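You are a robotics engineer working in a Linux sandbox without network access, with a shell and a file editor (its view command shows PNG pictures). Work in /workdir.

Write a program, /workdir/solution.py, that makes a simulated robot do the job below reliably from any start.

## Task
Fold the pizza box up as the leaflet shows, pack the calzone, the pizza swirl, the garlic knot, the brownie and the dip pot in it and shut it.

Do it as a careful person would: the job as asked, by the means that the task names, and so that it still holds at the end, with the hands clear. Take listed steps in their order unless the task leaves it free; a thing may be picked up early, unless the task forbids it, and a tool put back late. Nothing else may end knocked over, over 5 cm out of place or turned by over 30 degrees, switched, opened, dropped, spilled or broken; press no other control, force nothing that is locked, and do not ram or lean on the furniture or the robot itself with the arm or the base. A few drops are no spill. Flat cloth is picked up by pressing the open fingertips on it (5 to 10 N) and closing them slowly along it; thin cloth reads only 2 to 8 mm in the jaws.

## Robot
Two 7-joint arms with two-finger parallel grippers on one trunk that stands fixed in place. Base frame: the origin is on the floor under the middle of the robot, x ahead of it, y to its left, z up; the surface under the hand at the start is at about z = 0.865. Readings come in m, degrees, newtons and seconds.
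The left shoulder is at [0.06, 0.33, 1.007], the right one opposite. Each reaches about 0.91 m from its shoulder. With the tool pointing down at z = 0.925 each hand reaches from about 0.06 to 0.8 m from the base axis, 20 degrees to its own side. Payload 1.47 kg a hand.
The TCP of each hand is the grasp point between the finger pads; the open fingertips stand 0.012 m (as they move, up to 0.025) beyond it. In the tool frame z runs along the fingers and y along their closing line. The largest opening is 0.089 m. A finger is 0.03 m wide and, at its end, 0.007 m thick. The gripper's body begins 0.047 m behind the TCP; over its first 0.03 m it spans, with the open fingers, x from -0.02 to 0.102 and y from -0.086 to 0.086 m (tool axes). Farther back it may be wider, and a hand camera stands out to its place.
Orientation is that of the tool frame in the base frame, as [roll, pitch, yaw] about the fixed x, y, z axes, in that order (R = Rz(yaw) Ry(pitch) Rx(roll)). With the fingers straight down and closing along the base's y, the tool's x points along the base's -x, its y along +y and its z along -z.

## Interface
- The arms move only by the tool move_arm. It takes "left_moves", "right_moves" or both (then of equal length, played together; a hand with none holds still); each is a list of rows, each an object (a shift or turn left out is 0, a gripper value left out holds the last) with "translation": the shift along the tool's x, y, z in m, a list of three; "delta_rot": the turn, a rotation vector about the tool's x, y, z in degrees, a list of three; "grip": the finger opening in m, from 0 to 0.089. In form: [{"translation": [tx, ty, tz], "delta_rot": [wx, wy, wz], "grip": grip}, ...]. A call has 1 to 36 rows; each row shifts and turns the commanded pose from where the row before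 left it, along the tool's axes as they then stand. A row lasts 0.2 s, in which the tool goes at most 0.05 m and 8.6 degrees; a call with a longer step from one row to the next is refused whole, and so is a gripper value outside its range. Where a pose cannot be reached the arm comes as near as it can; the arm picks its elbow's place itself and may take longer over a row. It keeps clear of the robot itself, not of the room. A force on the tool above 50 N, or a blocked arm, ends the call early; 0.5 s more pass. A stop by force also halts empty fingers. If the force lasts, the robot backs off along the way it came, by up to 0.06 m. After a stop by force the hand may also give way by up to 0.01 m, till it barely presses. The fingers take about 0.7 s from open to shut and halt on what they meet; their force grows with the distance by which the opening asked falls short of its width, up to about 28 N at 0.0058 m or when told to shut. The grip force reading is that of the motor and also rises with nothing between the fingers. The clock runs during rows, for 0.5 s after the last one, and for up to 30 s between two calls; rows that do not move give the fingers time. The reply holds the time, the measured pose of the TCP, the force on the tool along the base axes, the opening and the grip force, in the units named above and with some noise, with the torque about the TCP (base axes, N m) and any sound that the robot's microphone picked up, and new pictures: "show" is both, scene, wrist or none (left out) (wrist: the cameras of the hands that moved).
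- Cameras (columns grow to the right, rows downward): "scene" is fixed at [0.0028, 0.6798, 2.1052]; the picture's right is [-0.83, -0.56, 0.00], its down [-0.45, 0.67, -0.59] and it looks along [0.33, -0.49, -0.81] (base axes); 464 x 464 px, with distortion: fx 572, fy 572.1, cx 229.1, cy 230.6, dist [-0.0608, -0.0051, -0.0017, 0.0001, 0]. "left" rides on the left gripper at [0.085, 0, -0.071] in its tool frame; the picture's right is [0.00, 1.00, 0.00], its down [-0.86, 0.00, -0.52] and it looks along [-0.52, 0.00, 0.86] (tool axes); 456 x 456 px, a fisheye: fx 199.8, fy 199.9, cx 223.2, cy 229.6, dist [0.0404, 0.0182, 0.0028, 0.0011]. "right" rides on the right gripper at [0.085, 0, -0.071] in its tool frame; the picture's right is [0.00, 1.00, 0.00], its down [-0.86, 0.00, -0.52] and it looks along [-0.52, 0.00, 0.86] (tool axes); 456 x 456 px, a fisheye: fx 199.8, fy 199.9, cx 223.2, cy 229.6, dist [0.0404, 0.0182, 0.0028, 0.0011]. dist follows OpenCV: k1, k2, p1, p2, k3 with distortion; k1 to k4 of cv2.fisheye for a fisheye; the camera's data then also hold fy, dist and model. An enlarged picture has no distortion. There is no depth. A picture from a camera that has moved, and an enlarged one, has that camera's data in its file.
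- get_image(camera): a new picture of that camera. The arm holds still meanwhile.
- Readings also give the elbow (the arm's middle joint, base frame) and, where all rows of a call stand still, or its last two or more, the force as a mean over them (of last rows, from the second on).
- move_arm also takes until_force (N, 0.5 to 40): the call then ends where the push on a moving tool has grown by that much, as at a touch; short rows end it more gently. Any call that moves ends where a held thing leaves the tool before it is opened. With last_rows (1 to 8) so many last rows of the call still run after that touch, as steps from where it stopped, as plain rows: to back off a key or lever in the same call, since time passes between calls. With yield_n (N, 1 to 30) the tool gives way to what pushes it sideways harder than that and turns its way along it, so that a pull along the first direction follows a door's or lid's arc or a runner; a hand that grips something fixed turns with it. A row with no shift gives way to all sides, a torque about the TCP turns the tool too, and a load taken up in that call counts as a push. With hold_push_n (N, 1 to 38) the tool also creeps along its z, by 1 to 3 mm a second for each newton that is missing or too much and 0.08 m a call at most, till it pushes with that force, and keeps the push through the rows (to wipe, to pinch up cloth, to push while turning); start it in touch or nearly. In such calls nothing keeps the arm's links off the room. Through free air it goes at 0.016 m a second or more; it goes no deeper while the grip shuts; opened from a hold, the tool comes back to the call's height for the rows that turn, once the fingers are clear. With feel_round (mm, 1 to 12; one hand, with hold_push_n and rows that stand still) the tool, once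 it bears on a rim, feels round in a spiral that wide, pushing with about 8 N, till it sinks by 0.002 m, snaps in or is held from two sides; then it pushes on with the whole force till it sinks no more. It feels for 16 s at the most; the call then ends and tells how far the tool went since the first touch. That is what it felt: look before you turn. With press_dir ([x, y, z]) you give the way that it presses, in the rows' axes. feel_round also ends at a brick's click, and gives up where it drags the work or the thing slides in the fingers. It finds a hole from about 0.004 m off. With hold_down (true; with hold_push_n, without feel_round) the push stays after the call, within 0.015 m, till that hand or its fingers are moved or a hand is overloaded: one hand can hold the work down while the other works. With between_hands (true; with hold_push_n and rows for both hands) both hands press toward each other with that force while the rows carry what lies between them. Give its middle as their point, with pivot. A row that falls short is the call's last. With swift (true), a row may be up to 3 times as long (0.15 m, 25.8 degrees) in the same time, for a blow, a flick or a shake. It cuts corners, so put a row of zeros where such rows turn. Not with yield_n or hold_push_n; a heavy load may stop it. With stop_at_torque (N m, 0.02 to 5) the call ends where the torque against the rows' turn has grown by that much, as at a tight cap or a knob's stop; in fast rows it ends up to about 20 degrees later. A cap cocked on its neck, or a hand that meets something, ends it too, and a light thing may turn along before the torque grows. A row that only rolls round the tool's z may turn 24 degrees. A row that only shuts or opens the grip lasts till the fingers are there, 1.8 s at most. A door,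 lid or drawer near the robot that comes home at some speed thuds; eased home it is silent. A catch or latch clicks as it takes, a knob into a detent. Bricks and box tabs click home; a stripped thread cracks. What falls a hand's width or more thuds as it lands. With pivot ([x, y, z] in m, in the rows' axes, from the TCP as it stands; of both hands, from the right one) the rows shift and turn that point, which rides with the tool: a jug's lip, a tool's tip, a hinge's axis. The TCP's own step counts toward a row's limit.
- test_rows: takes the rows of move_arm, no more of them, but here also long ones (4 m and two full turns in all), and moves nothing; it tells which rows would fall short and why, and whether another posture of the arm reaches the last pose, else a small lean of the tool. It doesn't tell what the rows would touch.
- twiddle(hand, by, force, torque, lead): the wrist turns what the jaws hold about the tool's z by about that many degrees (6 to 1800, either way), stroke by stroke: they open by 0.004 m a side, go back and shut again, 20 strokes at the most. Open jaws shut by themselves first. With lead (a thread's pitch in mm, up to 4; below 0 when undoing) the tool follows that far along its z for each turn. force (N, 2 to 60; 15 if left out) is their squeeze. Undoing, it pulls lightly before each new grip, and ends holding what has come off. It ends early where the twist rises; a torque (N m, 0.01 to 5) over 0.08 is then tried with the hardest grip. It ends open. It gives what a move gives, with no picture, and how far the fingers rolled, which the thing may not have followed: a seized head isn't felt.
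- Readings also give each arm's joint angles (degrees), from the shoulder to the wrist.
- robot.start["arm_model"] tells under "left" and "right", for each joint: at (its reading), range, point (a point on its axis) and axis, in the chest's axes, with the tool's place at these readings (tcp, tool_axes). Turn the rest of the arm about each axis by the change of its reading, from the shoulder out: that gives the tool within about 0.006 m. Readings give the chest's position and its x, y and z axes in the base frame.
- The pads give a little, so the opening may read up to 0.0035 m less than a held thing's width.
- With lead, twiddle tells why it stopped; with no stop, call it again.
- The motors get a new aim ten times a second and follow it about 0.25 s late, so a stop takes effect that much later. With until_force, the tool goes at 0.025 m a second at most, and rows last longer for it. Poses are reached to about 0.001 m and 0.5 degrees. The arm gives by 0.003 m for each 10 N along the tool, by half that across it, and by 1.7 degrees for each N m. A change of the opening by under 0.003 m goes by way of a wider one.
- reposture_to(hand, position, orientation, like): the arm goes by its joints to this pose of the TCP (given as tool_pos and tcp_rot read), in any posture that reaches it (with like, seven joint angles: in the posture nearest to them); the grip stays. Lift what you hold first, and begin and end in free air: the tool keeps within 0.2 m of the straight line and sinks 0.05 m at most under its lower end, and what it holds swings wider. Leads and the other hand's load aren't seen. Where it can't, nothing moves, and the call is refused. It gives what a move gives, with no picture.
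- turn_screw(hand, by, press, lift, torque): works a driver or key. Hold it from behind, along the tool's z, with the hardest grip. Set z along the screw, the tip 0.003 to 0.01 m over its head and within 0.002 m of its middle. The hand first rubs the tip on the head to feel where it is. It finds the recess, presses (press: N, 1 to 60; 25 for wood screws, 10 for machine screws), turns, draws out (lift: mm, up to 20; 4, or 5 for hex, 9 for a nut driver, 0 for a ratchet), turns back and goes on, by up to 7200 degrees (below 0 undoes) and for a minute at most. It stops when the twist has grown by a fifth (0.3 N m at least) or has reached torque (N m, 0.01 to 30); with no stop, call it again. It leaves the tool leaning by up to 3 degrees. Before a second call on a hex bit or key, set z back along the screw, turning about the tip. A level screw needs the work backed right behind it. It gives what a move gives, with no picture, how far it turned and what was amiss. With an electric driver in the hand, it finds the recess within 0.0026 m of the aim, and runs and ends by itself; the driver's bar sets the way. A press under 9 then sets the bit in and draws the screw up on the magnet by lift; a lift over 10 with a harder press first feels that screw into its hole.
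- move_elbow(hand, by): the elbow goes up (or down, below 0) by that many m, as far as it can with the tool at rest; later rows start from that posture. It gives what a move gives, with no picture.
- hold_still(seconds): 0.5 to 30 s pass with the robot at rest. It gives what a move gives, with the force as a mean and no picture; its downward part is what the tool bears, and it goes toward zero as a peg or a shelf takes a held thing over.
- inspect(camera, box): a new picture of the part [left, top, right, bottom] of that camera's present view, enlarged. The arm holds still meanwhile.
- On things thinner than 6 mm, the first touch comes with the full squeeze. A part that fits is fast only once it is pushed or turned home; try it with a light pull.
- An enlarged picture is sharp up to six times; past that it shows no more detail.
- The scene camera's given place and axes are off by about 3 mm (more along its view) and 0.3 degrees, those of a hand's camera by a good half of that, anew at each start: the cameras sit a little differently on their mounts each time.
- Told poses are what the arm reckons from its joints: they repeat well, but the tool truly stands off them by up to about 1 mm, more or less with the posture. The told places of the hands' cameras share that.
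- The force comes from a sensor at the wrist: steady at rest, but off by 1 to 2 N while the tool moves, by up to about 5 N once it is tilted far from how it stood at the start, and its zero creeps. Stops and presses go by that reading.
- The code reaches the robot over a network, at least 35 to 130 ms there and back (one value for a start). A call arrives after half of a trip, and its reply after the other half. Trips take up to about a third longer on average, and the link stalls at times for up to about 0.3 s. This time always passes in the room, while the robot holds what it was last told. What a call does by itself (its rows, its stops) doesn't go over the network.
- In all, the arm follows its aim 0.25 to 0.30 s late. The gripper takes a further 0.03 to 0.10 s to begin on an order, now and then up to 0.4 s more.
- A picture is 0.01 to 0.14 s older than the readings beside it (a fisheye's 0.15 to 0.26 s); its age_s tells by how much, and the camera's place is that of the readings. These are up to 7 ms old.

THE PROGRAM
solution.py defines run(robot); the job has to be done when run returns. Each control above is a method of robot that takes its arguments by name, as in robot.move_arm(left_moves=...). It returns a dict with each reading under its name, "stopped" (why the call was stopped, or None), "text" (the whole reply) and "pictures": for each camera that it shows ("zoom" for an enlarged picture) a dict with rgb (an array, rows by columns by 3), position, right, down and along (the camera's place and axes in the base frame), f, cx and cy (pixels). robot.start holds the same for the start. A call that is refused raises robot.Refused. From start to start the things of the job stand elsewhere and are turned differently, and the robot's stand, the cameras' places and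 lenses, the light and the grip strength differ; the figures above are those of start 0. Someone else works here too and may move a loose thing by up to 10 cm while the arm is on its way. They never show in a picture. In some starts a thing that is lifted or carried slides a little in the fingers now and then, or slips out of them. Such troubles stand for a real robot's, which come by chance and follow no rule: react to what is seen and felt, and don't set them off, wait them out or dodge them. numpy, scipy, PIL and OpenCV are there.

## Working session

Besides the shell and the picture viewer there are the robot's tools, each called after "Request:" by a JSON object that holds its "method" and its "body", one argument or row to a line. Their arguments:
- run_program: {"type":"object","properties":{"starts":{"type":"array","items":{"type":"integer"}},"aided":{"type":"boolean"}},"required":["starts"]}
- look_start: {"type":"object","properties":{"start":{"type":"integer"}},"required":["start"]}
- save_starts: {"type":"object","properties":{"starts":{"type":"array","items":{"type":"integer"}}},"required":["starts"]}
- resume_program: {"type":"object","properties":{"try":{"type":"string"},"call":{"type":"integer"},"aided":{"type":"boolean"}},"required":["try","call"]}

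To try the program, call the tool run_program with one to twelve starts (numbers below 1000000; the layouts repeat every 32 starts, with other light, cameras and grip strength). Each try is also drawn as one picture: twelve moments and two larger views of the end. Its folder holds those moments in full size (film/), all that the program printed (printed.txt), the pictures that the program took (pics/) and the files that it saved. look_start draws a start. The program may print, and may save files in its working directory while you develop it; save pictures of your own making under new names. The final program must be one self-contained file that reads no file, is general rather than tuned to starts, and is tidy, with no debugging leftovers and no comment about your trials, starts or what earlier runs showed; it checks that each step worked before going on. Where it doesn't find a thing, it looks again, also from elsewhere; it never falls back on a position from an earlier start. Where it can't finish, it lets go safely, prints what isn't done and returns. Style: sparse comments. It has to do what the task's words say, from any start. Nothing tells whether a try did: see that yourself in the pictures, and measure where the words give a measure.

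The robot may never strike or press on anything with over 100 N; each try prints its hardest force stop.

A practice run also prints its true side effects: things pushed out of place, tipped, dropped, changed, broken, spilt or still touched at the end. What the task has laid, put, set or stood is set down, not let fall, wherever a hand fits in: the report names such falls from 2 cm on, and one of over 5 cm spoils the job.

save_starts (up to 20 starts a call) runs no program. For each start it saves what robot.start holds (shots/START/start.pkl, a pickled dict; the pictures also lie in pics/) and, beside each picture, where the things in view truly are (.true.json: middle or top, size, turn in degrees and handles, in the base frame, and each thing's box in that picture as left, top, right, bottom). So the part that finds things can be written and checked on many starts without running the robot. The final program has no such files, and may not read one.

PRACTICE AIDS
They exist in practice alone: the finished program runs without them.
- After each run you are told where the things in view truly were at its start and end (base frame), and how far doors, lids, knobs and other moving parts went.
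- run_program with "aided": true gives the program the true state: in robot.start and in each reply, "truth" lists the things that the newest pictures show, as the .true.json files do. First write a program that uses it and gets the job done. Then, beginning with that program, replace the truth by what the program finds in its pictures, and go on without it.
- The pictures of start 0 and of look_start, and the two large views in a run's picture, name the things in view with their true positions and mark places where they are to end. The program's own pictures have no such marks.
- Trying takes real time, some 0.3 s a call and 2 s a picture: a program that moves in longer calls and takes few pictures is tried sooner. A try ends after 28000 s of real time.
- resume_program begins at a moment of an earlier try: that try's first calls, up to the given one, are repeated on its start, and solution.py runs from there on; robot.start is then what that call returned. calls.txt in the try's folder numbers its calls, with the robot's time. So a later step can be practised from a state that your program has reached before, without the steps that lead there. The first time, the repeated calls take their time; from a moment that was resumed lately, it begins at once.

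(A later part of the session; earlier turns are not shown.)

```bash
cd /workdir && ls && wc -l src/*.py && cat mk
```

```text
__pycache__
dev
last
log
mk
pics
rs
runs
shots
solution.py
src
st
start0
tools
view
   52 src/a_base.py
  104 src/b_model.py
  205 src/c_vision.py
   92 src/c_wfood.py
  206 src/d_arms.py
  546 src/e_job.py
   10 src/z_run.py
 1215 total
#!/bin/bash
# ./mk 'devrun(robot,...)'  -> dev solution ; ./mk final -> final solution
cd /workdir
if [ "$1" = final ]; then cat src/[a-z]_*.py > solution.py; else
cat src/[a-y]_*.py dev/hook.py > solution.py
if [ -f "$1" ]; then cat "$1" >> solution.py; else printf 'def run(robot):\n    %s\n' "$1" >> solution.py; fi; fi
python3 -m py_compile solution.py
```

```bash
cd /workdir && cat src/a_base.py src/b_model.py
```

```text
"""Fold a flat pizza box, pack it and shut it.

Lengths are in mm and angles in degrees. The box frame has its origin on the table under the
middle of the box's floor, X toward the lid, Y to the left and Z up.
"""
import re
from collections import namedtuple
from contextlib import suppress

import cv2
import numpy as np
from scipy.optimize import least_squares
from scipy.spatial.transform import Rotation

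LEFT, RIGHT = 1, -1
ARM = {LEFT: 'left', RIGHT: 'right'}
TABLE = 865.0
X, Y, Z = np.eye(3)


class Failed(Exception):
    pass


def vec(*v):
    return np.array(v, float)


def unit(v):
    return np.asarray(v, float) / (np.linalg.norm(v, axis=-1, keepdims=True) + 1e-12)


def sin(a):
    return np.sin(np.radians(a))


def cos(a):
    return np.cos(np.radians(a))


def rot(axis, angle):
    return Rotation.from_rotvec(unit(axis) * np.radians(angle)).as_matrix()


def to_world(pose, points):
    """Points of a frame that lies on the table at pose (x, y, yaw), in the base frame."""
    return np.asarray(points, float) @ rot(Z, pose[2]).T + vec(pose[0], pose[1], TABLE)


def to_local(pose, points):
    return (np.asarray(points, float) - vec(pose[0], pose[1], TABLE)) @ rot(Z, pose[2])


# ---------------------------------------------------------------- the box's shape

def blank():
    """name: (parent, a point of the hinge, direction away from it, outline that begins and ends at the hinge)."""
    def across(x0, x1, y0, y1):
        return [(x0, y0), (x1, y1), (x1, -y1), (x0, -y0)]

    panels = {
        'floor': (None, (0, 0), (1, 0), across(-91.6, 91.6, 86.5, 86.5)),
        'front': ('floor', (-91.6, 0), (-1, 0), across(-91.6, -139.6, 87.5, 87.5)),
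        'rim': ('front', (-139.6, 0), (-1, 0), across(-139.6, -146.5, 83, 83)),
        'inner': ('rim', (-146.5, 0), (-1, 0), across(-146.5, -192, 83, 81)),
        'back': ('floor', (91.6, 0), (1, 0), across(91.6, 140.3, 86.5, 86.5)),
        'lid': ('back', (140.3, 0), (1, 0), across(140.3, 312, 82.2, 82.2)),
        'flap': ('lid', (312, 0), (1, 0), across(312, 352, 77, 65.5)),
    }
    for s, side in ARM.items():
        def mirrored(*points):
            return [(x, s * y) for x, y in points]

        panels[f'{side} side'] = ('floor', (0, s * 86.5), (0, s), mirrored(
            (-88.2, 86.5), (-88.2, 134.5), (88.2, 134.5), (88.2, 86.5)))
        panels[f'{side} front ear'] = (f'{side} side', (-88.2, 0), (-1, 0), mirrored(
            (-88.2, 88.5), (-147.5, 88.5), (-147.5, 122), (-128, 132.5), (-88.2, 132.5)))
        panels[f'{side} back ear'] = (f'{side} side', (88.2, 0), (1, 0), mirrored(
            (88.2, 88.5), (143.5, 88.5), (143.5, 122), (125, 132.5), (88.2, 132.5)))
        panels[f'{side} wing'] = ('lid', (0, s * 82.2), (0, s), mirrored(
            (147, 82.2), (155, 99), (170, 113), (192, 122), (290, 122), (306, 82.2)))
    return panels


PANELS = blank()
HINGED_SIDES = {'front': (1,), 'rim': (1,), 'back': (1,), 'lid': (0, 1, 2),
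                'left side': (0, 2), 'right side': (0, 2)}
CARRIES = {'front': ('rim', 'inner'), 'back': ('lid', 'left wing', 'right wing', 'flap'),
           'lid': ('left wing', 'right wing', 'flap')}


def fold(angles):
    """Each panel's rotation and shift from the flat blank into the box frame."""
    placed = {}
    for name, (parent, hinge, away, _) in PANELS.items():
        R0, t0 = placed.get(parent, (np.eye(3), np.zeros(3)))
        R, p = rot(np.cross(vec(*away, 0), Z), angles.get(name, 0)), vec(*hinge, 1.5)
        placed[name] = R0 @ R, R0 @ (p - R @ p) + t0
    return placed


def flat_pieces(name, length=26):
    """A panel's edges as short pieces: five points, the outward normal, and the face (0: the hinge's outside)."""
    outline = np.array(PANELS[name][3], float)
    pieces = []
    for i, (a, b) in enumerate(zip(outline, np.roll(outline, -1, 0))):
        if i in HINGED_SIDES.get(name, ()) or np.linalg.norm(b - a) < 10:
            continue
        out = unit([(b - a)[1], -(b - a)[0]])
        out *= np.sign(out @ (a - outline.mean(0)))
        n = int(np.ceil(np.linalg.norm(b - a) / length))
        for k in range(n):
            line = a + (b - a) * ((k + np.linspace(.1, .9, 5)) / n)[:, None]
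            if i == len(outline) - 1:
                pieces.append((np.c_[line + out, [0] * 5], vec(*out, 0), 0))
            else:
                pieces += [(np.c_[line, [1.5 + 1.5 * face] * 5], vec(*out, 0), face) for face in (1, -1)]
    return [np.array(column) for column in zip(*pieces)]


PIECES = {name: flat_pieces(name) for name in PANELS if name != 'floor'}


def covered(placed, eye, points, own=None):
    """Which points a panel hides from the eye."""
    hidden = np.zeros(len(points), bool)
    for name, (R, t) in placed.items():
        if name == own:
            continue
        a, b = (eye - t) @ R - vec(0, 0, 1.5), (points - t) @ R - vec(0, 0, 1.5)
        share = a[2] / (a[2] - b[:, 2] + 1e-9)
        hit = a[:2] + share[:, None] * (b[:, :2] - a[:2])
        corners = np.array(PANELS[name][3], float)
        along, rel = np.roll(corners, -1, 0) - corners, hit[:, None] - corners
        turn = along[:, 0] * rel[..., 1] - along[:, 1] * rel[..., 0]
        hidden |= (share > 0) & (share < 1) & ((turn > 0).all(1) | (turn < 0).all(1))
    return hidden


def visible_edges(angles, eye, names=None):
    """The edge pieces that an eye in the box frame sees, and their outward normals."""
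    placed, points, normals = fold(angles), [], []
    for name, (line, out, face) in PIECES.items():
        if names and name not in names:
            continue
        R, t = placed[name]
        line, out = line @ R.T + t, out @ R.T
        sight = unit(eye - line[:, 2])
        facing = sight @ R[:, 2]
        seen = np.where(face == 0, (facing < 0) & (angles.get(name, 0) > 45),
                        (face * facing > 0) | ((sight * out).sum(1) > .1))
        seen &= ~covered(placed, eye, line[:, 2], name)
        points.append(line[seen])
        normals.append(out[seen])
    return np.concatenate(points), np.concatenate(normals)
```

```bash
cd /workdir && cat src/c_vision.py src/c_wfood.py
```

```text
# ---------------------------------------------------------------- pictures

def tones_of(rgb):
    """Brightness, warmth and greenness."""
    r, g, b = np.log(rgb).transpose(2, 0, 1)
    return np.dstack([(r + g + b) / 3, 3 * (r - b), 3 * (g - (r + b) / 2)])


class View:
    """A picture, its camera, and the hands that may stand in the way."""

    def __init__(self, picture, hands=(), white=None):
        self.cam, self.hands, self.blurs = picture, hands, {}
        self.mount(np.zeros(6), np.eye(3))
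        self.rgb = np.asarray(picture['rgb'], np.float32)
        self.tones = tones_of(self.rgb + 8)
        # The gripper's white body, low in a hand camera's picture, shows the colour cast.
        self.white = np.median(self.tones[375:430, 170:280], (0, 1)) if white is None else white
        self.tones -= self.white

    def mount(self, error, tool):
        """Correct the told place of the camera by a shift and a turn, both in the tool's axes."""
        turn = Rotation.from_rotvec(tool @ np.radians(error[3:])).as_matrix()
        self.eye = vec(*self.cam['position']) * 1000 + tool @ error[:3]
        self.axes = np.array([self.cam[k] for k in ('right', 'down', 'along')], float) @ turn.T

    def project(self, points):
        c = self.cam
        x, y, z = np.moveaxis((points - self.eye) @ self.axes.T, -1, 0)
        if c.get('model') == 'fisheye':
            r = np.hypot(x, y) + 1e-9
            t = np.arctan2(r, z)
            scale = t * np.polyval([*c['dist'][::-1], 1], t * t) / r
        else:
            scale = 1 / np.maximum(z, 1e-3)
        return np.stack([c['f'] * x * scale + c['cx'], c.get('fy', c['f']) * y * scale + c['cy']], -1) - .5

    def pixels_per_mm(self, point):
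        return self.cam['f'] / np.linalg.norm(point - self.eye)

    def sees(self, points):
        uv, (h, w) = self.project(points), self.rgb.shape[:2]
        free = (uv > 3).all(-1) & (uv < (w - 4, h - 4)).all(-1)
        if self.cam.get('model') == 'fisheye':
            free &= np.linalg.norm(uv - (self.cam['cx'], self.cam['cy']), axis=-1) < .49 * w
        for tcp, R, gap in self.hands:
            a, b = (self.eye - tcp) @ R, (points - tcp) @ R
            for low, high in hand_boxes(gap):
                if not ((a > low) & (a < high)).all():
                    t0, t1 = (low - a) / (b - a + 1e-9), (high - a) / (b - a + 1e-9)
                    enter, leave = np.minimum(t0, t1).max(-1), np.maximum(t0, t1).min(-1)
                    free &= ~((enter < leave) & (leave > 0) & (enter < 1))
        return free

    def sample(self, image, uv):
        flat = uv.reshape(-1, 2).astype(np.float32)
        grid = np.resize(flat, (-(-len(flat) // 1024), 1024, 2))
        got = cv2.remap(image, grid, None, cv2.INTER_LINEAR, borderMode=cv2.BORDER_REPLICATE)
        return got.reshape(grid.shape[0] * 1024, -1)[:len(flat)].reshape(*uv.shape[:-1], -1)

    def blurred(self, sigma):
        key = round(sigma, 1)
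        if key not in self.blurs:
            self.blurs[key] = cv2.GaussianBlur(self.tones, (0, 0), key)
        return self.blurs[key]

    def match(self, pieces, reach):
        """How much pieces (..., n, 3) look like edges of card, from the tones reach mm to either side."""
        px = max(.7, reach * self.pixels_per_mm(pieces.reshape(-1, 3).mean(0)))
        uv, image = self.project(pieces), self.blurred(.6 * px)
        side = unit(uv[..., -1:, :] - uv[..., :1, :])[..., ::-1] * (px, -px)
        a, b = self.sample(image, uv + side).mean(-2), self.sample(image, uv - side).mean(-2)
        step = ((a - b) ** 2).sum(-1)
        return step / (step + .1 ** 2) * np.maximum(card_like(a), card_like(b))

    def clear_tones(self):
        """The tones without the lens's haze, which the black fingers show; shade then leaves a colour as it is."""
        light = cv2.GaussianBlur(self.rgb ** 2.2, (0, 0), .8)
        haze = .72 * np.percentile(light[80:376, 80:376], 2, (0, 1)).astype(np.float32)
        return tones_of(np.maximum(light - haze, 200) ** (1 / 2.2)) - self.white.astype(np.float32)

    def plan(self, tones, z, x0, x1, y0, y1, step):
        """The tones on a level grid (rows along x), with the grid and what of it is seen."""
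        gx, gy = np.meshgrid(np.arange(x0, x1, step), np.arange(y0, y1, step), indexing='ij')
        grid = np.dstack([gx, gy, np.full_like(gx, z)])
        return self.sample(tones, self.project(grid)), grid, self.sees(grid)


def hand_boxes(gap):
    """A hand's rough shape, as boxes in its tool frame."""
    inner, tip = gap / 2, fingertip(gap)
    boxes = [((-22, -56, -140), (35, 56, -47)), ((-58, -48, -330), (48, 48, -85)), ((70, -22, -110), (115, 22, -74))]
    for s in (1, -1):
        for y0, y1, z0, z1 in ((inner - 1, inner + 15, tip - 45, tip + 2), (inner, max(54, inner + 32), -50, tip - 42)):
            boxes.append(((-17, min(s * y0, s * y1), z0), (17, max(s * y0, s * y1), z1)))
    return np.array(boxes, float)


def fingertip(gap):
    """How far the fingertips stand beyond the TCP."""
    return np.sqrt(55 ** 2 - (gap / 2 - 9) ** 2) - 30


def card_like(tones):
    return np.exp(-((tones[..., 1] - .14) / .3) ** 2) * np.clip(2 * tones[..., 0] + 2.6, 0, 1)


def pose_scores(views, angles, pose, trials, reach):
    total, count = np.zeros(len(trials)), 0
    for view in views:
        pieces, _ = visible_edges(angles, to_local(pose, view.eye))
        pieces = pieces[view.sees(to_world(pose, pieces[:, 2]))]
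        if reach > 3:
            pieces = pieces[:, ::4]
        for i in range(0, len(trials) * bool(len(pieces)), 2000):
            x, y, yaw = trials[i:i + 2000].T[..., None, None]
            px, py, pz = np.moveaxis(pieces, -1, 0)
            moved = np.stack([x + px * cos(yaw) - py * sin(yaw), y + px * sin(yaw) + py * cos(yaw),
                              TABLE + pz + 0 * x], -1)
            total[i:i + 2000] += view.match(moved, reach).sum(1)
        count += len(pieces)
    return total / max(count, 1)


def fit_pose(views, angles, pose, span=12, turn=4):
    """The pose within span and turn of the given one whose edges match best, and how well they do."""
    step = min(span / 4, 8)
    while True:
        shifts, turns = np.arange(-span, span + .01, step), np.arange(-turn, turn + .01, min(step / 3, turn))
        trials = pose + np.stack(np.meshgrid(shifts, shifts, turns), -1).reshape(-1, 3)
        scores = pose_scores(views, angles, pose, trials, max(step, 1))
        pose = trials[scores.argmax()]
        if step < .5:
            return pose, scores.max()
        span, turn, step = 1.5 * step, step / 2, step / 2


def fit_hinge(views, angles, pose, name, low, high):
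    """The angle at which the edges of a panel, and of those that it carries, match best."""
    names = [name, *CARRIES.get(name, ())]

    def score(angle):
        found = []
        for view in views:
            pieces = to_world(pose, visible_edges({**angles, name: angle}, to_local(pose, view.eye), names)[0])
            pieces = pieces[view.sees(pieces[:, 2])]
            if len(pieces):
                found += list(view.match(pieces, 1))
        return sum(found) / (len(found) + 3)

    best = max(np.arange(low, high + 1, 2.), key=score)
    return max(best + np.arange(-1.5, 2, .5), key=score)


def edge_marks(view, pose):
    """Where the flat blank's upper outline really runs in a picture: points, their pixels, and the normals there."""
    pieces, out = visible_edges({}, to_local(pose, view.eye))
    keep = (pieces[:, 2, 2] > 2) & view.sees(to_world(pose, pieces[:, 2]))
    keep &= ~covered(fold({}), vec(0, 0, 900), pieces[:, 2] * (1, 1, 0) + 6 * out)
    pieces, out = pieces[keep], out[keep]
    uv = view.project(to_world(pose, pieces))
    normal = unit(uv[:, -1] - uv[:, 0])[:, ::-1] * (1, -1)
    normal *= np.sign(((view.project(to_world(pose, pieces[:, 2] + out)) - uv[:, 2]) * normal).sum(1))[:, None]
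    shifts = np.arange(-3.5, 3.6, .1)
    profile = view.sample(view.blurred(.7), uv[:, None] + shifts[:, None, None] * normal[:, None, None])[..., 0].mean(2)
    drop = profile[:, :-14] - profile[:, 14:]
    clear = drop.max(1) > .04
    return pieces[clear, 2], (uv[:, 2] + shifts[7 + drop.argmax(1), None] * normal)[clear], normal[clear]


def calibrate(shots):
    """Each hand camera's mounting error, from pictures (hand, view, tool axes, rough pose) of the blank at rest."""
    marks = [edge_marks(view, pose) for _, view, _, pose in shots]
    spread = np.tile([1.6, 1.6, 2.2, .17, .17, .17], 2)

    def misses(x):
        errors, out = {LEFT: x[3:9], RIGHT: x[9:]}, [x[3:] / spread]
        for (hand, view, tool, _), (points, uv, normal) in zip(shots, marks):
            view.mount(errors[hand], tool)
            out.append(((view.project(to_world(x[:3], points)) - uv) * normal).sum(1))
        return np.concatenate(out)

    x = least_squares(misses, np.r_[shots[-1][3], np.zeros(12)], loss='soft_l1', f_scale=.6, x_scale='jac').x
    return x[:3], {LEFT: x[3:9], RIGHT: x[9:]}


def find_lane(views, pose):
    """The table's front and right edges, and points (x, y) of the other things on it."""
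    step, window = 2, (pose[0] - 330, pose[0] + 260, pose[1] - 400, pose[1] + 480)
    warm, weight = 0, 0
    for view in views:
        tones, grid, seen = view.plan(view.tones, TABLE, *window, step)
        share = seen / np.linalg.norm(grid - view.eye, axis=-1) ** 6
        warm, weight = warm + tones[..., 1] * share, weight + share
    warm = cv2.GaussianBlur((warm / (weight + 1e-30)).astype(np.float32), (0, 0), 1.2)
    wood = cv2.morphologyEx((warm > .29).astype(np.uint8), cv2.MORPH_OPEN, np.ones((5, 5)))
    count, labels, stats, _ = cv2.connectedComponentsWithStats(wood)
    table = np.isin(labels, 1 + np.flatnonzero(stats[1:, cv2.CC_STAT_AREA] * step ** 2 > 3000))
    rows, columns = np.flatnonzero(table.sum(1) * step > 120), np.flatnonzero(table.sum(0) * step > 80)
    if not len(rows) or not len(columns):
        return None
    front, right = grid[rows[0], 0, 0], grid[0, columns[0], 1]
    things = table & (warm > .75) & (grid[..., 0] < front + 480)
    return front, right, grid[cv2.morphologyEx(things.astype(np.uint8), cv2.MORPH_OPEN, np.ones((4, 4))) > 0][:, :2]

# ---------------------------------------------------------------- the food

Food = namedtuple('Food', 'length width height shape tone spread squeeze')
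FOODS = {
    'calzone': Food(64, 40, 15, 2.6, (-.6, 2.3, .29, .02), (.9, .65, .17, .07), 5.5),
    'pizza swirl': Food(48, 48, 16, 2, (-.6, 2.6, .13, .06), (.7, .85, .2, .15), 6.3),
    'garlic knot': Food(43, 43, 14, 2, (-.45, 1.72, .31, .02), (.8, .42, .16, .07), 6.3),
    'brownie': Food(42, 42, 19, 8, (-1.1, .76, -.27, .02), (.75, .8, .14, .15), 6.3),
    'dip pot': Food(47, 47, 22, 2, (-.6, .1, 1.25, .1), (1, .6, .75, .5), 4),
}
Sighting = namedtuple('Sighting', 'point yaw match')


def beyond_outline(food, yaw, dx, dy):
    """About how far points lie outside a food's outline, and past which of its four sides."""
    u, v = (dx * cos(yaw) + dy * sin(yaw)) / food.length, (dy * cos(yaw) - dx * sin(yaw)) / food.width
    out = ((np.abs(u) ** food.shape + np.abs(v) ** food.shape) ** (1 / food.shape) - .5) * food.width
    return out, 2 * (u > v) + (u > -v)


def outline_score(like, food, yaw, step):
    """How well each place fits a food: alike inside its outline, and less so past each side."""
    ticks = np.arange(-int(44 / step), int(44 / step) + 1) * step
    out, sides = beyond_outline(food, yaw, ticks[:, None], ticks)
    slope = -out * np.exp(-(out / 3.5) ** 2)
    score = cv2.filter2D(like, -1, (out < -2) / (out < -2).sum())
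    for side in range(4):
        inner, outer = np.maximum(slope, 0) * (sides == side), np.maximum(-slope, 0) * (sides == side)
        drop = np.maximum(cv2.filter2D(like, -1, inner / inner.sum() - outer / outer.sum()), 0)
        score *= (drop / (drop + .15)) ** .25
    return score


def fit_outline(like, grid, food, middle, yaws):
    """The middle and yaw, near a rough middle, that part the food best from what is round it."""
    near = np.linalg.norm(grid - middle, axis=-1) < food.length / 2 + 22
    like, (dx, dy, _) = like[near], (grid[near] - middle).T

    def contrast(x, y, yaw):
        out = beyond_outline(food, yaw, dx - x, dy - y)[0]
        inside = np.clip(.5 - out / 3, 0, 1)
        ring = np.clip(.5 - (out - 8) / 3, 0, 1) - inside
        return like @ (inside / inside.sum() - ring / ring.sum())

    best = max(((0, 0, yaw) for yaw in yaws), key=lambda p: contrast(*p))
    for size in (2, 2, 1, 1, .5):
        steps = np.stack(np.meshgrid(*[(0, -size, size)] * 3), -1).reshape(-1, 3) * (1, 1, 3)
        best = max(best + steps, key=lambda p: contrast(*p))
    return middle + (*best[:2], 0), best[2]


def food_features(tones, step):
    tones = cv2.GaussianBlur(tones, (0, 0), 1 / step)
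    green = cv2.GaussianBlur(tones[..., 2], (0, 0), 2.5 / step)
    speckle = np.sqrt(cv2.GaussianBlur((tones[..., 2] - green) ** 2, (0, 0), 3 / step))
    return np.dstack([tones[..., :2], green, speckle])


def find_food(view, window, support, step=1.5):
    """name: sighting, for each food that shows in the window (x0, x1, y0, y1) if it lies at that height."""
    tones, grid, seen = view.plan(view.clear_tones(), TABLE + support + 17, *window, step)
    features = food_features(tones, step)
    fits = {}
    for name, food in FOODS.items():
        like = seen / (1 + (((features - food.tone) / food.spread) ** 2).sum(-1) ** 2)
        yaws = range(0, 180 if food.length > food.width else 90 if food.shape > 2 else 1, 15)
        fits[name] = np.max([outline_score(like.astype(np.float32), food, yaw, step) for yaw in yaws], 0), like, yaws
    found, free = {}, seen.copy()
    while fits:
        name = max(fits, key=lambda n: (fits[n][0] * free).max())
        score, like, yaws = fits.pop(name)
        best = np.unravel_index((score * free).argmax(), free.shape)
        if (score * free)[best] < .42:
            break
        middle, yaw = fit_outline(like, grid, FOODS[name], grid[best], yaws)
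        found[name] = Sighting(at_height(view.eye, middle, support + FOODS[name].height), yaw, score[best])
        free &= np.linalg.norm(grid - middle, axis=-1) > 36
    return found


def at_height(eye, point, z):
    """Where the line of sight through a point is z above the table."""
    return eye + (point - eye) * (TABLE + z - eye[2]) / (point[2] - eye[2])


def crossing(eye_a, point_a, eye_b, point_b):
    """The point of the first line of sight that is nearest to the second, and how far the two miss each other."""
    a, b = np.linalg.lstsq(np.c_[point_a - eye_a, eye_b - point_b], eye_b - eye_a, rcond=None)[0]
    on_a, on_b = eye_a + a * (point_a - eye_a), eye_b + b * (point_b - eye_b)
    return on_a, np.linalg.norm(on_a - on_b)
```

```bash
cd /workdir && cat src/d_arms.py src/z_run.py dev/hook.py
```

```text
# ---------------------------------------------------------------- the arms

NARROW_SIDE = (-15.2, 0, 0)
REACH = 628


def attitude(yaw, lean_x, lean_y):
    """The fingers down and turned by yaw, with the hand's body then leaning toward x and y."""
    return Rotation.from_rotvec(np.radians([-lean_y, lean_x, 0])).as_matrix() @ rot(Z, yaw) @ np.diag([-1., 1, -1])


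def attitude_of(R, hand):
    up = -R[:, 2]
    lean = unit(up[:2]) * np.degrees(np.arccos(np.clip(up[2], -1, 1)))
    level = R @ np.diag([-1., 1, -1])
    level = (attitude(0, *lean) @ np.diag([-1., 1, -1])).T @ level
    yaw, lowest = np.degrees(np.arctan2(level[1, 0], level[0, 0])), -35 if hand == LEFT else -335
    return vec((yaw - lowest) % 360 + lowest, *lean)


def shoulder(hand):
    return vec(60, 330 * hand, 1007)


def stretch(hand, tcp, R):
    """The way from the shoulder to the wrist."""
    back = tcp - 247 * R[:, 2] - shoulder(hand)
    return back - 76 * unit(back - (back @ R[:, 2]) * R[:, 2])


def elbow_rise(way):
    """How steeply the upper arm stands while the elbow is straight above that way."""
    length = np.linalg.norm(way)
    return np.degrees(np.arccos(np.clip((length ** 2 - 34700) / (595 * length), -1, 1)) + np.arcsin(way[2] / length))


def elbow_side(way):
    """How far to the right of its shoulder the elbow's housing reaches."""
    return unit(way[:2]) @ (71, -298 * cos(elbow_rise(way))) + 40


Aim = namedtuple('Aim', 'tcp att gap rows')


def eased(hand, point, att, spot, elbow_room):
    """The attitude with as much more lean as the arm's reach and the room for its elbow call for."""
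    att, home = vec(*att), vec(0, *unit((shoulder(hand) - point)[:2]))
    for _ in range(36):
        R = attitude(*att)
        way = stretch(hand, point - R @ spot, R)
        if np.linalg.norm(way) > REACH:
            att += home
        elif hand == RIGHT and elbow_side(way) > elbow_room and way[1] > 0 and att[1] < 24:
            att[1] += 1
        else:
            break
    return att


class At:
    """A waypoint in the box frame for a spot of the fingertips (off, in tool axes from their middle).

    The fingertips' lowest corner stays at or above floor. A rigid waypoint keeps its attitude
    however awkward that is for the arm.
    """

    def __init__(self, point, att, gap=0, off=(0, 0, 0), rows=1, floor=-np.inf, rigid=False):
        self.point, self.att, self.gap, self.off = vec(*point), vec(*att), gap, vec(*off)
        self.rows, self.floor, self.rigid = rows, floor, rigid

    def resolve(self, hand, frame, elbow_room=np.inf):
        point, spot = to_world(frame, self.point), fingertip(self.gap) * Z + self.off
        att = vec(self.att[0] + frame[2], *(rot(Z, frame[2]) @ vec(*self.att[1:], 0))[:2])
        if not self.rigid:
            att = eased(hand, point, att, spot, elbow_room)
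        R = attitude(*att)
        lowest = (point - R @ self.off)[2] - 15.2 * abs(R[2, 0]) - (self.gap / 2 + 6.5) * abs(R[2, 1])
        return Aim(point - R @ spot + Z * max(0, TABLE + self.floor - lowest), att, self.gap, self.rows)


class Arms:
    def __init__(self, robot):
        self.robot, self.now = robot, robot.start
        self.frame, self.elbow_room = vec(0, 0, 0), 115
        self.aims, self.passed, self.pressing, self.clicks = {}, {}, {}, 0
        for hand in ARM:
            self.settle(hand)

    def read(self, hand, what):
        return np.array(self.now[f'{ARM[hand]}_{what}'], float)

    def tool(self, hand):
        R = Rotation.from_euler('xyz', self.read(hand, 'tcp_rot'), degrees=True).as_matrix()
        return self.read(hand, 'tool_pos') * 1000, R

    def gap(self, hand):
        return float(self.read(hand, 'finger_gap')) * 1000

    def tip(self, hand, off=(0, 0, 0)):
        tcp, R = self.tool(hand)
        return to_local(self.frame, tcp + R @ (vec(0, 0, fingertip(self.gap(hand))) + off))

    def settle(self, hand):
        """Go on from where the hand really is."""
        tcp, R = self.tool(hand)
        self.aims[hand] = Aim(tcp, attitude_of(R, hand), None, 1)

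    def rows(self, hand, way, step):
        last, rows = self.aims[hand], []
        tcp, R = last.tcp, attitude(*last.att)
        for index, aim in enumerate(way):
            aim = aim.resolve(hand, self.frame, self.elbow_room) if isinstance(aim, At) else aim
            shift, turn = aim.tcp - last.tcp, aim.att - last.att
            n = max(aim.rows, int(np.ceil(max(np.linalg.norm(shift) / step, np.linalg.norm(turn) / 7.5) - 1e-6)))
            for share in np.arange(1, n + 1) / n:
                here = Aim(last.tcp + shift * share, last.att + turn * share, aim.gap, 1)
                R1 = attitude(*here.att)
                row = {'translation': (R.T @ (here.tcp - tcp) / 1000).tolist(),
                       'delta_rot': np.degrees(Rotation.from_matrix(R.T @ R1).as_rotvec()).tolist()}
                if aim.gap is not None:
                    row['grip'] = min(aim.gap / 1000, .089)
                rows.append((row, here, index))
                tcp, R = here.tcp, R1
            last = aim
        return rows

    def move(self, ways, step=45, **options):
        """Play waypoints for one hand or both. Returns why the robot stopped early, if it did."""
        for hand in ways:
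            if hand in self.pressing:
                self.settle(hand)
                self.move({hand: [self.aims[hand]._replace(tcp=self.aims[hand].tcp - 30 * self.pressing.pop(hand), rows=2)]})
                self.settle(hand)
            free = np.linalg.norm(self.read(hand, 'force')) < 1.5
            if free and np.linalg.norm(self.tool(hand)[0] - self.aims[hand].tcp) > 2:
                self.settle(hand)
        plans = {hand: self.rows(hand, way, step) for hand, way in ways.items()}
        count = max(map(len, plans.values()))
        for plan in plans.values():
            plan += [({}, *plan[-1][1:])] * (count - len(plan))
        for i in range(0, count, 36):
            moves = {f'{ARM[hand]}_moves': [row for row, _, _ in plan[i:i + 36]] for hand, plan in plans.items()}
            self.now = self.robot.move_arm(**moves, **options)
            for hand, plan in plans.items():
                self.aims[hand] = plan[i:i + 36][-1][1]
            self.clicks += self.now['text'].count('click')
            stopped = self.now['stopped']
            astray = 'out of reach' in self.now['text'] and any(
                np.linalg.norm(self.tool(hand)[0] - self.aims[hand].tcp) > 12 for hand in plans)
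            if stopped or astray:
                row = re.search(r'in row (\d+)', stopped or '')
                for hand, plan in plans.items():
                    self.settle(hand)
                    self.passed[hand] = plan[min(i + int(row[1]) - 1, count - 1) if row else i][2]
                if stopped and ('left the tool' in stopped or 'until_force' in options):
                    return stopped
                raise Failed(stopped or 'a pose was out of reach')
        return None

    def go(self, hand, *way, **options):
        return self.move({hand: way}, **options)

    def insist(self, hand, way, **options):
        """Go through the waypoints even where the robot stops because something slips in the fingers."""
        way = list(way)
        for _ in range(len(way) + 3):
            if not self.go(hand, *way, **options):
                return
            del way[:self.passed[hand]]

    def rise(self, hand, height):
        """The aim straight above the hand at which its fingertips are at least that high."""
        aim, spot = self.aims[hand], fingertip(self.gap(hand)) * Z
        tip = aim.tcp + attitude(*aim.att) @ spot
        tip[2] = max(tip[2] + 25 * (hand in self.pressing), TABLE + height)
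        att = eased(hand, tip, aim.att, spot, self.elbow_room)
        return Aim(tip - attitude(*att) @ spot, att, None, 1)

    def over(self, hand, point, height):
        """Up to height, across, and down to the waypoint."""
        above = At((*point.point[:2], max(point.point[2], height)), point.att, point.gap, point.off)
        return [self.rise(hand, height), above, point]

    def unwind(self, hand):
        """Put the elbow back on top; left alone, the shoulder's joints wind up against each other."""
        joints, way = self.read(hand, 'joint angles'), stretch(hand, *self.tool(hand))
        if abs(joints[2]) > 14:
            joints[:5] = -hand * np.degrees(np.arctan2(way[1], way[0])), 80 - elbow_rise(way), 0, joints[3], 0
            with suppress(self.robot.Refused):
                self.now = self.robot.reposture_to(hand=ARM[hand], position=self.read(hand, 'tool_pos').tolist(),
                                                   orientation=self.read(hand, 'tcp_rot').tolist(), like=joints.tolist())
            self.settle(hand)

    def press(self, hand, force, bias=(0, 0)):
        """Bear down and keep the push; the slant toward the shoulder cancels the arm's sideways give."""
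        tcp, R = self.tool(hand)
        way = .4 * vec(*unit((shoulder(hand) - tcp)[:2]), 0) - Z + rot(Z, self.frame[2]) @ vec(*bias, 0)
        self.now = self.robot.move_arm(**{f'{ARM[hand]}_moves': [{}] * 4}, hold_push_n=force, hold_down=True,
                                       press_dir=(R.T @ unit(way)).tolist())
        self.settle(hand)
        self.pressing[hand] = way

    def wait(self, seconds):
        self.now = self.robot.hold_still(seconds=seconds)



def run(robot):
    job = Job(robot)
    left = [('find the box', job.survey), *job.steps()]
    while left and job.attempt(left[0][1]):
        del left[0]
    with suppress(Failed, robot.Refused):
        job.let_go()
    print('Not done: ' + ', '.join(name for name, _ in left) if left else 'The box is folded, packed and shut.')

# ---- dev only
import pickle,builtins
def print(*a): builtins.print(*a,file=open('log.txt','a'))
np.set_printoptions(precision=1, suppress=True, linewidth=200)
SHORT={'left side':'Ls','right side':'Rs','left front ear':'LF','right front ear':'RF','left back ear':'LB','right back ear':'RB','front':'fw','rim':'wt','inner':'iw','back':'bw','lid':'lid','left wing':'Lw','right wing':'Rw','flap':'fl'}
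LONG={'front':'front wall','rim':'wall top','inner':'inner wall','back':'back wall','left wing':'left lid wing','right wing':'right lid wing','flap':'lid flap'}
MODEL={'left': {'at': [64.8, -42.75, -35.4, 123.09, -23.25, 93.62, -144.33], 'point': [[0.06, 0.33, 0.0], [0.06, 0.33, 0.0], [-0.0247, 0.51, 0.2152], [0.0162, 0.4945, 0.2442], [0.308, 0.3224, 0.3368], [0.308, 0.3224, 0.3368], [0.3697, 0.2781, 0.2397]], 'axis': [[0.0, 0.0, -1.0], [0.9048, 0.4258, 0.0], [0.289, -0.6142, -0.7343], [0.5564, 0.732, -0.3932], [-0.8105, 0.5824, -0.0627], [0.5835, 0.8121, 0.0008], [-0.0001, -0.0009, 1.0]], 'tcp': [0.3697, 0.2783, 0.0899]}, 'right': {'at': [36.71, -7.2, 3.68, 98.06, 0.45, 89.27, -139.69], 'point': [[0.06, -0.33, 0.0], [0.06, -0.33, 0.0], [0.0306, -0.352, 0.2907], [0.0702, -0.3182, 0.2973], [0.3317, -0.0952, 0.3695], [0.3317, -0.0952, 0.3695], [0.3894, -0.0461, 0.2723]], 'axis': [[0.0, 0.0, 1.0], [-0.5978, 0.8016, 0.0], [-0.1005, -0.0749, 0.9921], [-0.6476, 0.7619, -0.008], [0.762, 0.6474, -0.0152], [-0.6475, 0.762, -0.0002], [-0.0017, -0.0018, -1.0]], 'tcp': [0.3892, -0.0464, 0.1225]}}
def I(v): return '('+','.join(str(int(round(x))) for x in v)+')'
def links(r,h):
    m=MODEL[h]; R,t=np.eye(3),np.zeros(3); P=[];ax=[]
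    for at,q,p,a in zip(m['at'],r[h+'_joint angles'],m['point'],m['axis']):
        p=np.array(p); P.append(R@p+t); ax.append(R@a); Q=rot(a,q-at); t=R@(p-Q@p)+t; R=R@Q
    tcp=R@np.array(m['tcp'])+t
    pts=np.array([P[1],P[2],P[3],P[4]+ax[4]*.30,P[4],P[6]+ax[6]*.097,tcp+ax[6]*.07])*1000+vec(0,0,1007)
    return np.concatenate([np.linspace(a,b,12) for a,b in zip(pts,pts[1:])])
def extra(r):
    return ' | '.join(l for l in r['text'].split('\n') if l and not l.startswith(('left_','right_','chest','time_s','left joints allow','right joints allow','hardest press','stops so far')))
class Spy:
    "wraps the robot: logs each call with the truth"
    def __init__(s,robot):
        s.r=robot; s.start=robot.start; s.Refused=robot.Refused; s.T={}; s.fresh=set(); s.n=0; s.job=None; s.note(robot.start); s.dump=[]
    def note(s,r):
        if r.get('truth'): s.T.update({t['name']:t for t in r['truth']}); s.fresh={t['name'] for t in r['truth']}
    def angles(s,fresh=False):
        k={n:'pizza box '+LONG.get(n,n) for n in SHORT}
        return {n:s.T[v].get('now',0) for n,v in k.items() if v in (s.fresh if fresh else s.T)}
    def pose(s):
        if 'pizza box' not in s.T: return None
        t=s.T['pizza box']; return vec(t['centre'][0]*1000,t['centre'][1]*1000,(t['yaw']+180)%180-90)
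    def state(s):
        o=[f'{SHORT[n]}{a:.0f}' for n,a in s.angles(True).items() if abs(a)>.9]
        if 'pizza box' in s.fresh:
            t=s.T['pizza box']; o.append('box'+I(s.pose()-s.job.arms.frame)+(f"t{t['tilt']}" if t['tilt'] else ''))
        if getattr(s,'item',None) in s.fresh:
            t=s.T[s.item]; o.append(s.item[:3]+I(to_local(s.job.arms.frame,vec(*t['centre'])*1000))+(f"t{t['tilt']}" if t['tilt'] else ''))
        o=[x for x in o if not re.fullmatch(r'(Ls|Rs|LF|RF|LB|RB|fw|wt|iw|Lw|Rw)(8[5-9]|9[0-7])',x)]
        return ' '.join(o if not getattr(s,'item',None) else o[-2:])
    def __getattr__(s,name):
        def call(**kw):
            r=getattr(s.r,name)(**kw); s.n+=1; s.note(r)
            if name in('move_arm','move_elbow','reposture_to','hold_still'):
                a=s.job.arms; a.now=r; o=''; s.dump.append({k:v for k,v in r.items() if k.startswith(('left_','right_','time'))}); pickle.dump(s.dump,open('joints.pkl','wb'))
                for h in ARM:
                    if ARM[h]+'_moves' in kw or name!='move_arm':
                        F=a.read(h,'force')@rot(Z,a.frame[2]); at=attitude_of(a.tool(h)[1],h)
                        o+=f" {ARM[h][0].upper()}{I(a.tip(h))}a{I(at)}F{I(F)}g{a.gap(h):.0f}"+(f"f{a.read(h,'finger_force'):.1f}" if getattr(s,"item",None) else "")
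                A,B=links(r,'left'),links(r,'right'); d=np.linalg.norm(A[:,None]-B,axis=2); i,j=np.unravel_index(d.argmin(),d.shape)
                w=B[:,1].min()-getattr(s.job,'right_edge',-999)+170
                odd=extra(r).replace('; the commanded pose is now the measured one','')
                if 'as much as was asked' in odd: odd='touch '+odd.split('stopped in')[0]
                print(f"#{s.n} t{r['time_s']:.0f}{o} {s.state()}"+(f' d{d.min():.0f}({i//12}{j//12})' if d.min()<150 else '')+(f' wall{w:.0f}' if w<110 else '')+(' !! '+odd[:250] if odd else '')+(' REPOSTURE '+I(kw['like'])+I(r[kw['hand']+'_joint angles']) if name=='reposture_to' else ''))
            return r
        return call
_look=Job.look
def look(self,*a,**k):
    spy=self.robot; before=(self.arms.frame.copy(),dict(self.angles))
    try: m=_look(self,*a,**k)
    finally:
        pickle.dump(dict(pics=[v.cam for v in self.views],hands=[v.hands for v in self.views],white=self.white,mounts=self.mounts,before=before,hinges=a,frame=self.arms.frame,angles=self.angles,tpose=spy.pose(),tangles=spy.angles(),T=spy.T),open(f'look{spy.n:03d}.pkl','wb'))
    T=spy.angles(); tp=spy.pose()
    print(f'LOOK {spy.n} {self.arms.frame} m{m:.2f} err',None if tp is None else self.arms.frame-tp,' '.join(f"{SHORT[n]}{self.angles[n]:.0f}/{T.get(n,np.nan):.0f}" for n,*_ in a))
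    return m
Job.look=look
_spy=Job.spy
def spy_(self,hand,*a,**k):
    v,F=_spy(self,hand,*a,**k); T=self.robot.T
    pickle.dump(dict(pic=v.cam,hands=v.hands,white=v.white,mount=self.mounts[hand],hand=hand,T=T,a=a,k=k,frame=self.arms.frame,angles=self.angles),open(f'spy{self.robot.n:03d}.pkl','wb'))
    print('SPY',self.robot.n,*[f"{n[:3]}{f.match:.2f}"+(I(f.point[:2]-vec(*T[n]['centre'][:2])*1000) if n in T else '') for n,f in F.items()])
    return v,F
Job.spy=spy_
_aim=Job.aim_at
def aim_(self,hand,name):
    r=_aim(self,hand,name); print('AIM',r); return r
Job.aim_at=aim_
_fp=fit_pose
def fit_pose(views,angles,pose,span=12,turn=4):
    r=_fp(views,angles,pose,span,turn)
    if len(views)==1 and angles: print('GLANCE',span,r[0]-pose,f'{r[1]:.2f}')
    return r
def save(job): print('STATE',job.robot.n,repr({k:(v.round(2).tolist() if isinstance(v,np.ndarray) else {a:np.round(b,3).tolist() for a,b in v.items()} if isinstance(v,dict) else float(v)) for k,v in dict(frame=job.arms.frame,angles=job.angles,white=job.white,mounts=job.mounts,front_edge=job.front_edge,right_edge=job.right_edge,things=np.array([[x,job.things[np.abs(job.things[:,0]-x)<=5,1].min()] for x in np.arange(200,1000,10) if (np.abs(job.things[:,0]-x)<=5).any()])).items()}))
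def devrun(*a,**k):
    try: return devrun0(*a,**k)
    except Exception as e:
        import traceback; print('EXC',traceback.format_exc()[-900:])
def devrun0(robot,first=0,last=99,state=None,tries=3):
    spy=Spy(robot); job=spy.job=Job(spy)
    if state:
        job.arms.frame=vec(*state.pop('frame')); job.angles=state.pop('angles')
        if 'lane_end' in state: l=state.pop('lane_end'); state['things']=[[x,l] for x in range(200,1000,10)]
        for k,v in state.items(): setattr(job,k,{a:np.array(b) for a,b in v.items()} if isinstance(v,dict) else np.array(v) if isinstance(v,list) else v)
        job.arms.elbow_room=max(115,-185-job.right_edge)
    else:
        job.survey(); print('survey',job.arms.frame,spy.pose(),{k:v.round(2).tolist() for k,v in job.mounts.items()},job.front_edge,job.right_edge,job.things[:,1].min())
    for i,(name,step) in enumerate(job.steps()):
        if not first<=i<=last: continue
        save(job)
        spy.item=name[9:] if name.startswith('pack') else None
        def logged():
            print('==',i,name); ok=step()
            if not ok: print('   CHECK FAILED')
            return ok
        if not job.attempt(logged,tries) and not spy.item: return job
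    save(job); print('END',{n:(I(to_local(spy.pose(),vec(*spy.T[n]['centre'])*1000)),spy.T[n]['tilt']) for n in FOODS if n in spy.T},{SHORT[k]:round(v) for k,v in spy.angles().items()})
    return job
```

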